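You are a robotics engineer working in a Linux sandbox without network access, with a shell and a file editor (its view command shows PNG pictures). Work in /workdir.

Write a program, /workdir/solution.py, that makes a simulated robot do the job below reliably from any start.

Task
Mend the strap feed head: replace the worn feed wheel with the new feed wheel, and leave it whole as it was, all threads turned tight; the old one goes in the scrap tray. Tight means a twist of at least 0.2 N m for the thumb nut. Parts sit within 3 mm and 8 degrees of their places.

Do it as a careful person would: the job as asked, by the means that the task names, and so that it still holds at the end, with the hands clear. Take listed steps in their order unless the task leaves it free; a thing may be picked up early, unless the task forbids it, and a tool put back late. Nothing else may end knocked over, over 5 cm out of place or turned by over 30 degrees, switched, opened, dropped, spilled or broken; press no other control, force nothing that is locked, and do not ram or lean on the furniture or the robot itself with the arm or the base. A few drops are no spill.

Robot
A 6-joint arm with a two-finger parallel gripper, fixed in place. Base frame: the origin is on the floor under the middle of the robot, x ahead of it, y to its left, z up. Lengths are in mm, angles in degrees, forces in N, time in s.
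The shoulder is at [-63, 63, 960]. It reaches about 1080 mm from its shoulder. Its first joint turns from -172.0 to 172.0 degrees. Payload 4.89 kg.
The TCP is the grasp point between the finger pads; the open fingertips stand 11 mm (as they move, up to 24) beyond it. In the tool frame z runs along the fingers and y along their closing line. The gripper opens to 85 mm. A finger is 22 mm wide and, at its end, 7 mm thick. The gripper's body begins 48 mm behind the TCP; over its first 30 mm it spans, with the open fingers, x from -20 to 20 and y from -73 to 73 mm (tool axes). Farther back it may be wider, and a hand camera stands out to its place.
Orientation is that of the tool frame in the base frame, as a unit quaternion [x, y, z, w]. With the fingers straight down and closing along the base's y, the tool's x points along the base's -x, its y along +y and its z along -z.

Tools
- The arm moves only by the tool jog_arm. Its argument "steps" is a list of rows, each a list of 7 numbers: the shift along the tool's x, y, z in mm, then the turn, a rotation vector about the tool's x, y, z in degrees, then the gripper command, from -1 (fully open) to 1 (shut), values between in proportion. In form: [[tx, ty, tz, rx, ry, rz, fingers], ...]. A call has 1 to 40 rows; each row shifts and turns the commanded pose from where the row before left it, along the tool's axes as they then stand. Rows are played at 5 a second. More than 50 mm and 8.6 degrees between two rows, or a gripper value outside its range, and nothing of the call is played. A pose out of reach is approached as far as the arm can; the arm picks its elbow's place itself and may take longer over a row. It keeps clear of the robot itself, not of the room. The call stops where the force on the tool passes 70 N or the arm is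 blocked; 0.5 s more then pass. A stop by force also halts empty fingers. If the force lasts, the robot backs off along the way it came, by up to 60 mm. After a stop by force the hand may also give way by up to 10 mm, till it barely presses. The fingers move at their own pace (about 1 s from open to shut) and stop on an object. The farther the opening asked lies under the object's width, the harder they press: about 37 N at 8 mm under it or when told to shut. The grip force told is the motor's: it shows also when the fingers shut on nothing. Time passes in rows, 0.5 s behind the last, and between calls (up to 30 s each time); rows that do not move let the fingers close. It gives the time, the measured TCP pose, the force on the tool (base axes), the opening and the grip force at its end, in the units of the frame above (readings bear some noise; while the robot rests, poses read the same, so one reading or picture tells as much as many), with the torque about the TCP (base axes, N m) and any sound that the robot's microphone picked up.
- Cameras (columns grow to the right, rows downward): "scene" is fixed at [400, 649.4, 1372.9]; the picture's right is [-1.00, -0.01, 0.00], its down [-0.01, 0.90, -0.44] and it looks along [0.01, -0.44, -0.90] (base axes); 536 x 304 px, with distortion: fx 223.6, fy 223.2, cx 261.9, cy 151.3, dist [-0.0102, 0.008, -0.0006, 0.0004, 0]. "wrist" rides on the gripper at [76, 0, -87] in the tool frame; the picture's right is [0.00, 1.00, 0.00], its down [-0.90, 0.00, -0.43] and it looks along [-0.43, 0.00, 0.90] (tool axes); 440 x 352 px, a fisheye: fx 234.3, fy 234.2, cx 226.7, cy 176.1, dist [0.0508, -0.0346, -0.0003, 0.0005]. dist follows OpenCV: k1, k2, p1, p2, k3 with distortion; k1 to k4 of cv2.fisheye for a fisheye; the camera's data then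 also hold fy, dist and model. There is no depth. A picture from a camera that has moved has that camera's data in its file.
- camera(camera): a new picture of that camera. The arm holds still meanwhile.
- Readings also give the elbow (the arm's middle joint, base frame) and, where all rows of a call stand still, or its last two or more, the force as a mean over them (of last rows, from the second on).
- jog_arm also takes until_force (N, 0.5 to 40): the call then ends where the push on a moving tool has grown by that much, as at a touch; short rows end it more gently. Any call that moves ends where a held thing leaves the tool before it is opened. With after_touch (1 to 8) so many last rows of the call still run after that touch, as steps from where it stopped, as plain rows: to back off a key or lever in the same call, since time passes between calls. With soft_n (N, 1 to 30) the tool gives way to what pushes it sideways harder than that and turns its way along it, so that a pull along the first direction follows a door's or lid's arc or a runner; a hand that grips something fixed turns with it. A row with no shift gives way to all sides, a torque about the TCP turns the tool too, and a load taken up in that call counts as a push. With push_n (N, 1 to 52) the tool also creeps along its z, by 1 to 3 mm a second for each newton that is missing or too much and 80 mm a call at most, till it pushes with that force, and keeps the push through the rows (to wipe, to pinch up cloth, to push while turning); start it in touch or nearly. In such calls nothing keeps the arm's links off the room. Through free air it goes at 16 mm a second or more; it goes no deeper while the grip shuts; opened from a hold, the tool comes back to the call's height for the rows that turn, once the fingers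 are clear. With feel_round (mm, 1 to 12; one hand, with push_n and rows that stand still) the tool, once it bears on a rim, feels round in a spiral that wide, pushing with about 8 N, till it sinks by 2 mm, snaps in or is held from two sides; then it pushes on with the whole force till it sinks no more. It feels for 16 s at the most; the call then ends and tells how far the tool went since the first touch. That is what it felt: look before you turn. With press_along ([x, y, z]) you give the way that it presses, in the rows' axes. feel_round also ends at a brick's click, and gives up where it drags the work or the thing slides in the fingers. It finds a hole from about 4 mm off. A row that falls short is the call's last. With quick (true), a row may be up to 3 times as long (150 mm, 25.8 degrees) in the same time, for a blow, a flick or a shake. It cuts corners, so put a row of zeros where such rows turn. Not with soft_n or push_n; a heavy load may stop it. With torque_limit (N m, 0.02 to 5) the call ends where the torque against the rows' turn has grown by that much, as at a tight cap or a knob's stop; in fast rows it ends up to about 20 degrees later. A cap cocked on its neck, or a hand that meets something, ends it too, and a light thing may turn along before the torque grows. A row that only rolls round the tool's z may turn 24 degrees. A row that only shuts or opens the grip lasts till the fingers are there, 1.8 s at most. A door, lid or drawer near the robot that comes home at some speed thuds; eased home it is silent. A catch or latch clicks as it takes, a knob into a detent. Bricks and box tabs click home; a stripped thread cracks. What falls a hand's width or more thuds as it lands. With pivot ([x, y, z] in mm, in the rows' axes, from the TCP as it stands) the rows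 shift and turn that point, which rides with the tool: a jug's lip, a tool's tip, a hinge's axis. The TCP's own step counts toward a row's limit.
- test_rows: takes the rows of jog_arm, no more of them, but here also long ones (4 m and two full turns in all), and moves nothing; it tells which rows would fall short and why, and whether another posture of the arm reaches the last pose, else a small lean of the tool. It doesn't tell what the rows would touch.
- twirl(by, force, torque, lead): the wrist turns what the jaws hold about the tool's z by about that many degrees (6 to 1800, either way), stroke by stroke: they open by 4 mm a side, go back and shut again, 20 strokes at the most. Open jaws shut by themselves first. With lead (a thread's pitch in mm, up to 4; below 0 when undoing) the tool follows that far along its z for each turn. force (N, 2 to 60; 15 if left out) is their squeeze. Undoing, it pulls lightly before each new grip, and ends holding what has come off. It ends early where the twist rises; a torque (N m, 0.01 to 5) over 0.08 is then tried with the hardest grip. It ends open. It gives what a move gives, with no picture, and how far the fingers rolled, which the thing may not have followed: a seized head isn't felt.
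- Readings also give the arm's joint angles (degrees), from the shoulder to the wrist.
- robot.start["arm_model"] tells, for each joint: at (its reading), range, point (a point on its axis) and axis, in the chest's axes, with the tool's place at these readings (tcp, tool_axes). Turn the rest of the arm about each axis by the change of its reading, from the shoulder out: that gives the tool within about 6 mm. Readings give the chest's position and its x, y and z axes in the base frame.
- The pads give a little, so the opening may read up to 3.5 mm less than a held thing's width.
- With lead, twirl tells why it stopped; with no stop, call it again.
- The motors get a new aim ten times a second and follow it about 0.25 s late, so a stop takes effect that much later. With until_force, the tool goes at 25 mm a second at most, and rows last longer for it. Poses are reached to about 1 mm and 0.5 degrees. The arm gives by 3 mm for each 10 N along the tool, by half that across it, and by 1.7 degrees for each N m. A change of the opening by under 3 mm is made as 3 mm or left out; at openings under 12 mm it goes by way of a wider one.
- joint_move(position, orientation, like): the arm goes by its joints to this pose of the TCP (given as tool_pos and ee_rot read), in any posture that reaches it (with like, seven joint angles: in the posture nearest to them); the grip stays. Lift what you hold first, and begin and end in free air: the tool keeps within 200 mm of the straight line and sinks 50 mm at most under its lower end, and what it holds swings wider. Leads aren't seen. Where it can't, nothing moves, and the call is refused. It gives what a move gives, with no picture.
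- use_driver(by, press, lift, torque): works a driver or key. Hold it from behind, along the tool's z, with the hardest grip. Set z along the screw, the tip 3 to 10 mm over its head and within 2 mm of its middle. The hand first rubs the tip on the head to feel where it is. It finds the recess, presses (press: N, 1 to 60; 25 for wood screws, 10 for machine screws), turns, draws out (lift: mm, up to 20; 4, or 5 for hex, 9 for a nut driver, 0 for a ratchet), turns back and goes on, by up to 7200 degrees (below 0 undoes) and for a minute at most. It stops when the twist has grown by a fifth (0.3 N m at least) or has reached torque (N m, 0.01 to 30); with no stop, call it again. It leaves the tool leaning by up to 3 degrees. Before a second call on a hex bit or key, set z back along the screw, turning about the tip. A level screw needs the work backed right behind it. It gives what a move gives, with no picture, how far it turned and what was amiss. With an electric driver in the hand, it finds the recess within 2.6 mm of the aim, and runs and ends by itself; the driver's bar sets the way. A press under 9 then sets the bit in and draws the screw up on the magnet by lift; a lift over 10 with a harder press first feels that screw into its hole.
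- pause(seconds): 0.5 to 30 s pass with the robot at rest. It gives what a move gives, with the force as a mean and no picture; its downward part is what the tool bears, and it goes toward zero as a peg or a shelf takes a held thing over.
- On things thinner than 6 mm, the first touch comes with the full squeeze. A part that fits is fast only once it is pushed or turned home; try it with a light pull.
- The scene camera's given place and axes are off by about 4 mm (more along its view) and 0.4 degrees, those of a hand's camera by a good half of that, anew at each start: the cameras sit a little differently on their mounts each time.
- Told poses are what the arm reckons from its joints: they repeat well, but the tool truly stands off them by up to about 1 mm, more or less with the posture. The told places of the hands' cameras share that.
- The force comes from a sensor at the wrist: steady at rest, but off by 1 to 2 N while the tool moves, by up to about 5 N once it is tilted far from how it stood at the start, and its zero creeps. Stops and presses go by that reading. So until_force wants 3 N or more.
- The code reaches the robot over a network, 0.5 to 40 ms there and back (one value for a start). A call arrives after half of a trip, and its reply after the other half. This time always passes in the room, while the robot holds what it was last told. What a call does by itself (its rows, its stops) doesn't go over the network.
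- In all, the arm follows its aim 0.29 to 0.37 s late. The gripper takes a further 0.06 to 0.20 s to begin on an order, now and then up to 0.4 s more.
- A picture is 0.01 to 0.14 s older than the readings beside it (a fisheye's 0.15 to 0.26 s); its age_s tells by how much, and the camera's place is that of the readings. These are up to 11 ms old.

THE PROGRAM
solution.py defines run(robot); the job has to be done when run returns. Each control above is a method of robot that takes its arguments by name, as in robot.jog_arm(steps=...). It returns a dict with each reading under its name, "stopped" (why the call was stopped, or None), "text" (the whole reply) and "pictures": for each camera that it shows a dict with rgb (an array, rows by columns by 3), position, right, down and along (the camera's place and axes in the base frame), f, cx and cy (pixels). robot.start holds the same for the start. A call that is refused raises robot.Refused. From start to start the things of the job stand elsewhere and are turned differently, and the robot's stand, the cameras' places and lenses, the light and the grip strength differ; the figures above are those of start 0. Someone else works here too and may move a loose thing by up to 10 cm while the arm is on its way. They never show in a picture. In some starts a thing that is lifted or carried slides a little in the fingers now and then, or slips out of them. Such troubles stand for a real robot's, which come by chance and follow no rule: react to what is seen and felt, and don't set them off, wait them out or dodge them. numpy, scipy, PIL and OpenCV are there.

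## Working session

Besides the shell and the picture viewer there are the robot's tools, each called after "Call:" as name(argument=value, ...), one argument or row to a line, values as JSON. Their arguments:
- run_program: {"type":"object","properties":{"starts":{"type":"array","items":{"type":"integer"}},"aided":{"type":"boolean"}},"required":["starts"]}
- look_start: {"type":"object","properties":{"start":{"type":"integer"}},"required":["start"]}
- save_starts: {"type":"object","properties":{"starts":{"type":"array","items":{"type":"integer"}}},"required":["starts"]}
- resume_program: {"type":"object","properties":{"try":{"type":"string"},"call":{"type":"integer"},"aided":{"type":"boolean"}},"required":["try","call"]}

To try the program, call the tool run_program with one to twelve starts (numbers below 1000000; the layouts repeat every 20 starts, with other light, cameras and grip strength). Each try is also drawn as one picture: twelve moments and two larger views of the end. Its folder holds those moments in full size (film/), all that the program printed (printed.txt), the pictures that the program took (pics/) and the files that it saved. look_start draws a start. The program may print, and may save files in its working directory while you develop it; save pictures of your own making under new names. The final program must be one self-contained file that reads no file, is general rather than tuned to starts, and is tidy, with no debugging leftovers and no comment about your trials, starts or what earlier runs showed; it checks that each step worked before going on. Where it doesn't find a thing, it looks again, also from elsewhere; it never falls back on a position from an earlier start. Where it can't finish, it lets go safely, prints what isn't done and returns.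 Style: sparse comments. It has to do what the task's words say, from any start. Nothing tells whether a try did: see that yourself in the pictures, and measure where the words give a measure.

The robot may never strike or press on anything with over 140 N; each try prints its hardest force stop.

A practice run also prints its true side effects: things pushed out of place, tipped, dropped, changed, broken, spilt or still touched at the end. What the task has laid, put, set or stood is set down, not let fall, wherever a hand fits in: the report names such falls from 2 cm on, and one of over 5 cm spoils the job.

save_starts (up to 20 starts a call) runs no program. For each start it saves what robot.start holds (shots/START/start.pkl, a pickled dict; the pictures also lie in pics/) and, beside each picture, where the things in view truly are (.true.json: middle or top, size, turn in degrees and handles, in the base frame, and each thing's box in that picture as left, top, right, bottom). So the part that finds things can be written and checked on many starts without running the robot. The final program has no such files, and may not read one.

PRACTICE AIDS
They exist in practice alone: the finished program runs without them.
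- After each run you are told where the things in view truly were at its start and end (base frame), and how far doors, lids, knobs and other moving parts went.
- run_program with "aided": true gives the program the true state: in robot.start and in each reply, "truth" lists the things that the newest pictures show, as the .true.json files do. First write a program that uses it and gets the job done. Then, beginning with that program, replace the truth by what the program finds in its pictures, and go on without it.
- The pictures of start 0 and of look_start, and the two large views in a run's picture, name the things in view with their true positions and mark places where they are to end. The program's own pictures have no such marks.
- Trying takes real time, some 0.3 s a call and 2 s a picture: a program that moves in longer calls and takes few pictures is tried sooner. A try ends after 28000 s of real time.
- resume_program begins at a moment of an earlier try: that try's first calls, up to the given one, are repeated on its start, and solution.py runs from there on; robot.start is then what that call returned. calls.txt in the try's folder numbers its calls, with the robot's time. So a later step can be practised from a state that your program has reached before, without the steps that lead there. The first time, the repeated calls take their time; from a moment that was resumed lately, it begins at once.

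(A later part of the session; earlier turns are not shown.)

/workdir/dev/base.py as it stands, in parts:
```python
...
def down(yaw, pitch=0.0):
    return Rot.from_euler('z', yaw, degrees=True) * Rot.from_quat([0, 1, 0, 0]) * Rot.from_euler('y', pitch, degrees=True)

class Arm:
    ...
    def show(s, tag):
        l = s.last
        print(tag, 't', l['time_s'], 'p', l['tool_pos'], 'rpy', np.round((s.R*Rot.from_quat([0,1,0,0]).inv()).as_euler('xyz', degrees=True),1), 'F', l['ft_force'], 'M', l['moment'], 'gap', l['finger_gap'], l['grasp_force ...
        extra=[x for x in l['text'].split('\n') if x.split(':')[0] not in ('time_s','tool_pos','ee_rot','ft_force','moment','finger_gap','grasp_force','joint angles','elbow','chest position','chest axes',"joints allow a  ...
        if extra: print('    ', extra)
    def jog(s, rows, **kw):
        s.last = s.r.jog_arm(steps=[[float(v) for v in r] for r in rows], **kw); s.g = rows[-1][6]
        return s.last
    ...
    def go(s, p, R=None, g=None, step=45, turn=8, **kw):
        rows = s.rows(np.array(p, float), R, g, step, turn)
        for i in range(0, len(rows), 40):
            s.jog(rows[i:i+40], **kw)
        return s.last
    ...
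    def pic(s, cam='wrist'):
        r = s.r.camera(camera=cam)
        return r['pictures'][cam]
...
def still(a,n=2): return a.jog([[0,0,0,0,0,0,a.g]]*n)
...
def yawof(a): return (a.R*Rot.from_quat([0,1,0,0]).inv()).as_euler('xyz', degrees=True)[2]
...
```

View /workdir/dev/a.png

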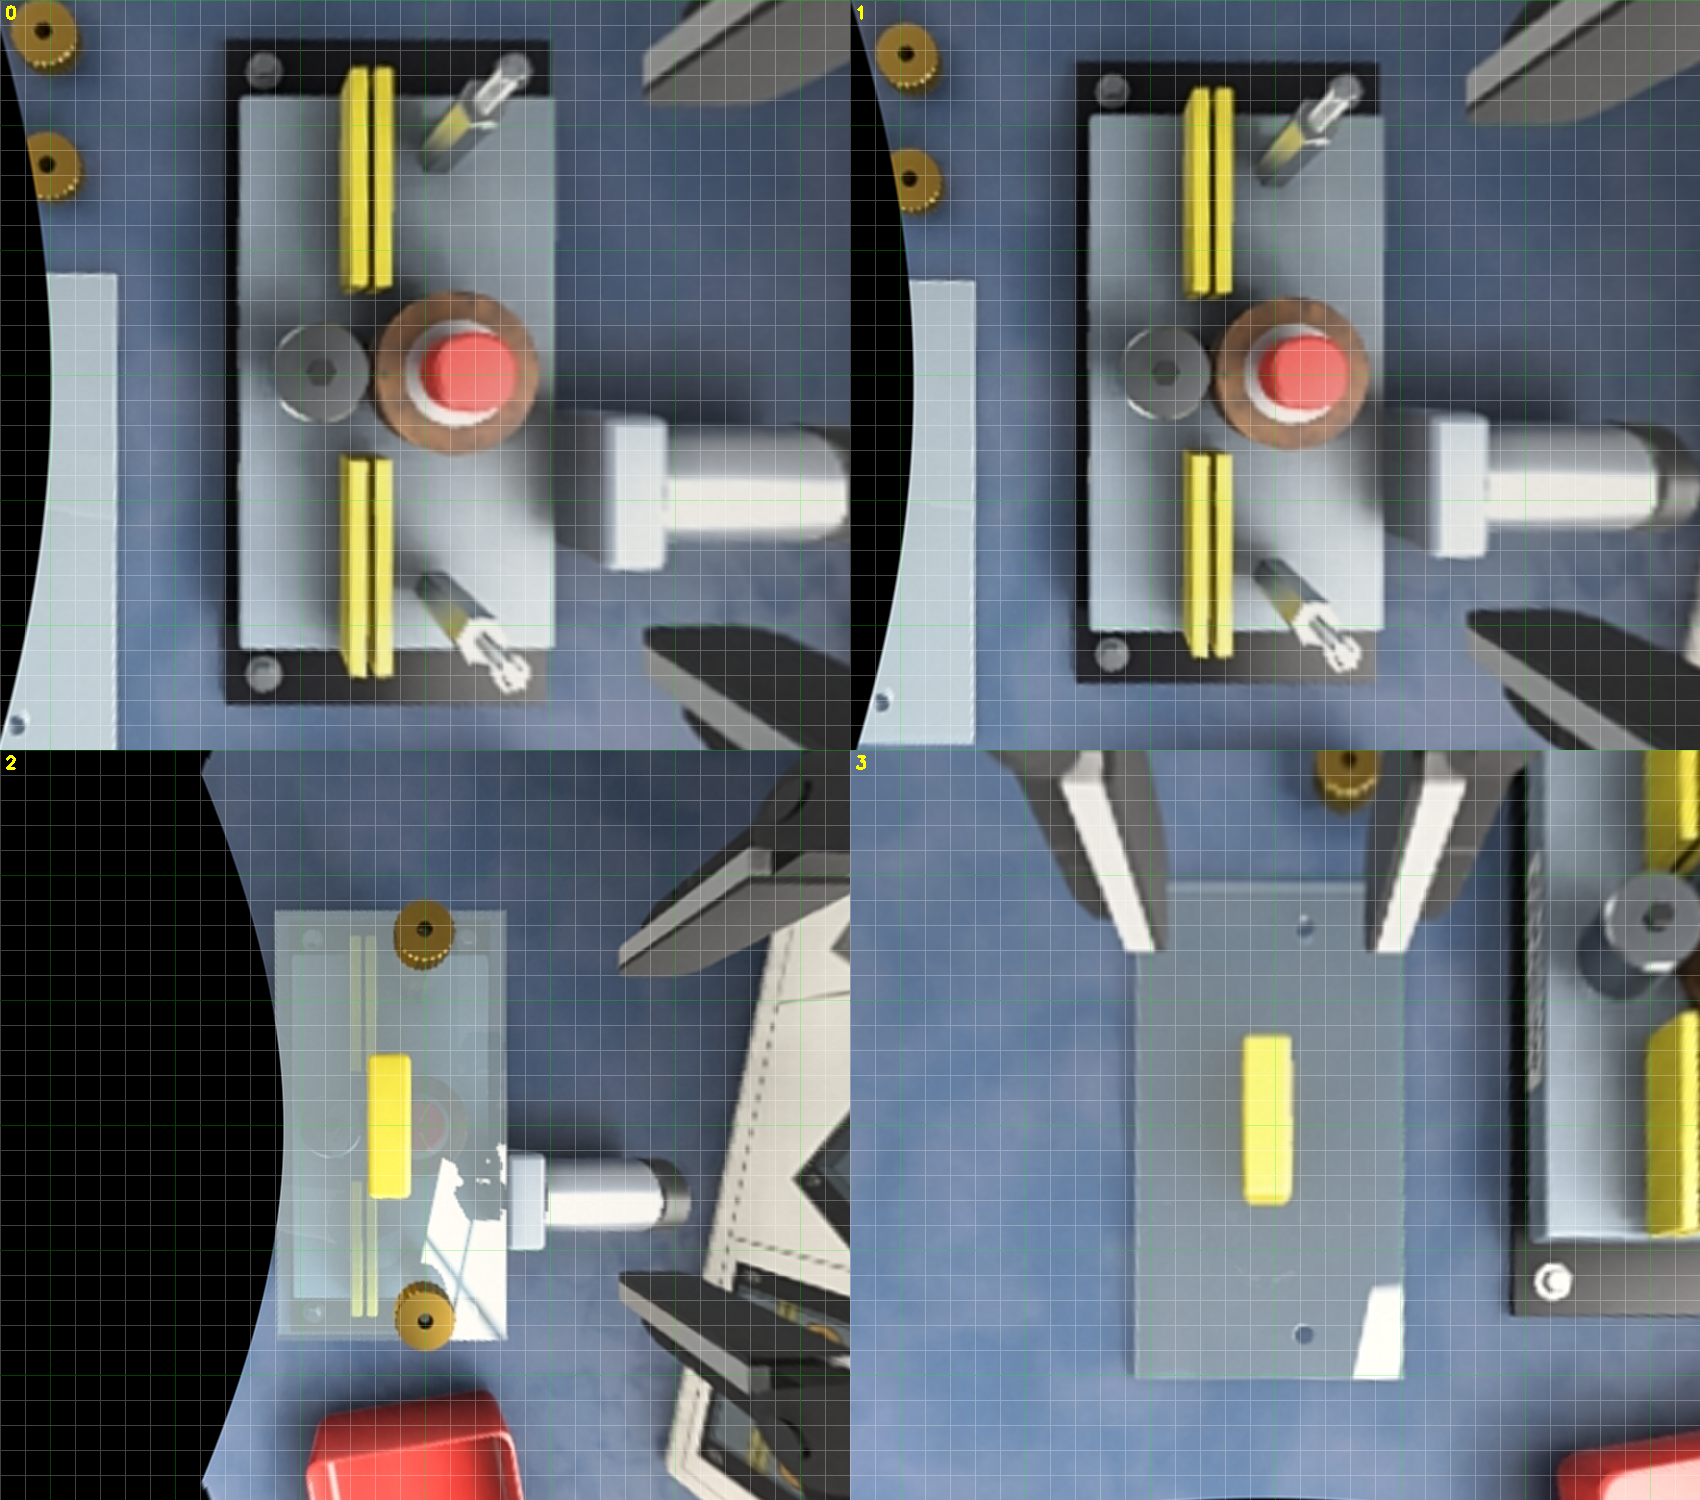

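View /workdir/dev/b.png

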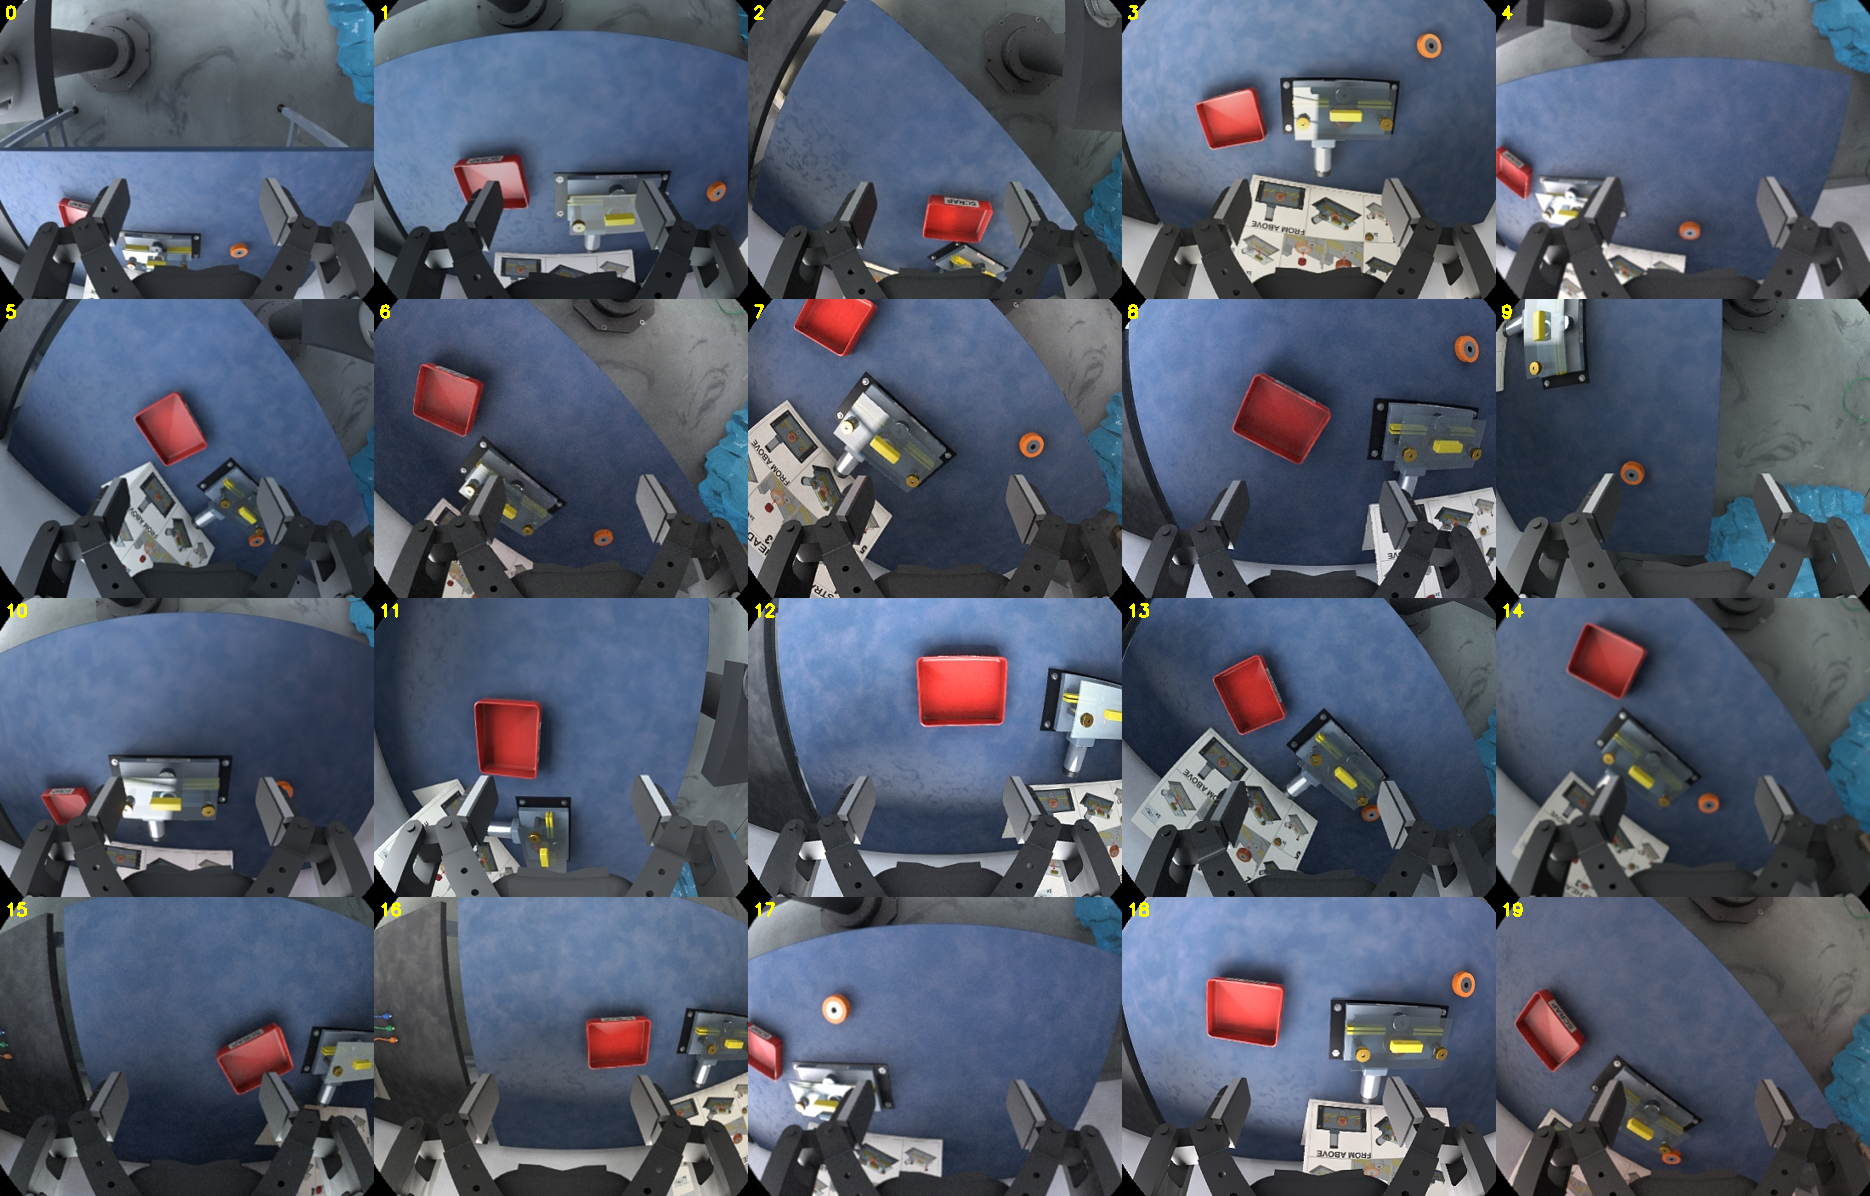

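```bash
cd /workdir; cat > dev/e10.py <<'EOF'
import pickle
def run(robot):
    a = Arm(robot)
    T={t['name']:t for t in robot.start['truth']}
    w=T['worn feed wheel']; c=np.array(w['centre'][:2]); h=(w['yaw']+90+180)%360-180
    V=np.array([math.cos(math.radians(h)),math.sin(math.radians(h))]); U=np.array([-V[1],V[0]])
    def at(v,u,z,y,c=c):
        p=[*(c+v*V+u*U),z]
        while abs((h+y-yawof(a)+180)%360-180)>100: a.go(a.p,down(yawof(a)+90*np.sign(y-at.y))); at.y+=90*np.sign(y-at.y)
        a.go(p,down(h+y)); at.y=y; still(a,1); a.show('view %s'%[v,u,z,y]); a.pic()
    at.y=0
    a.go([*a.p[:2],1080]); a.go([*(c-20*V),1080],down(h))
    at(-20,0,1080,0); at(-170,0,1080,0)
    at(30,0,900,0); at(0,0,900,-90)
    at(0,82,850,-90); at(0,82,850,0); at(0,82,850,90);  at(0,0,900,90); at(0,-82,850,90); at(0,-82,850,0); at(0,-82,850,-90); at(0,0,900,0)
    f=np.array(T['feed wheel']['centre'][:2])
    at(0,0,900,0,f); at(0,0,820,0,f)
    for i in range(6):
        a.go([*f,820]); a.show('corr')
    for i in range(8):
        a.jog([[0.3,0,0,0,0,0,-1]]); a.show('small')
EOF
cat dev/base.py dev/e10.py > solution.py
```

```text
(no output)
```

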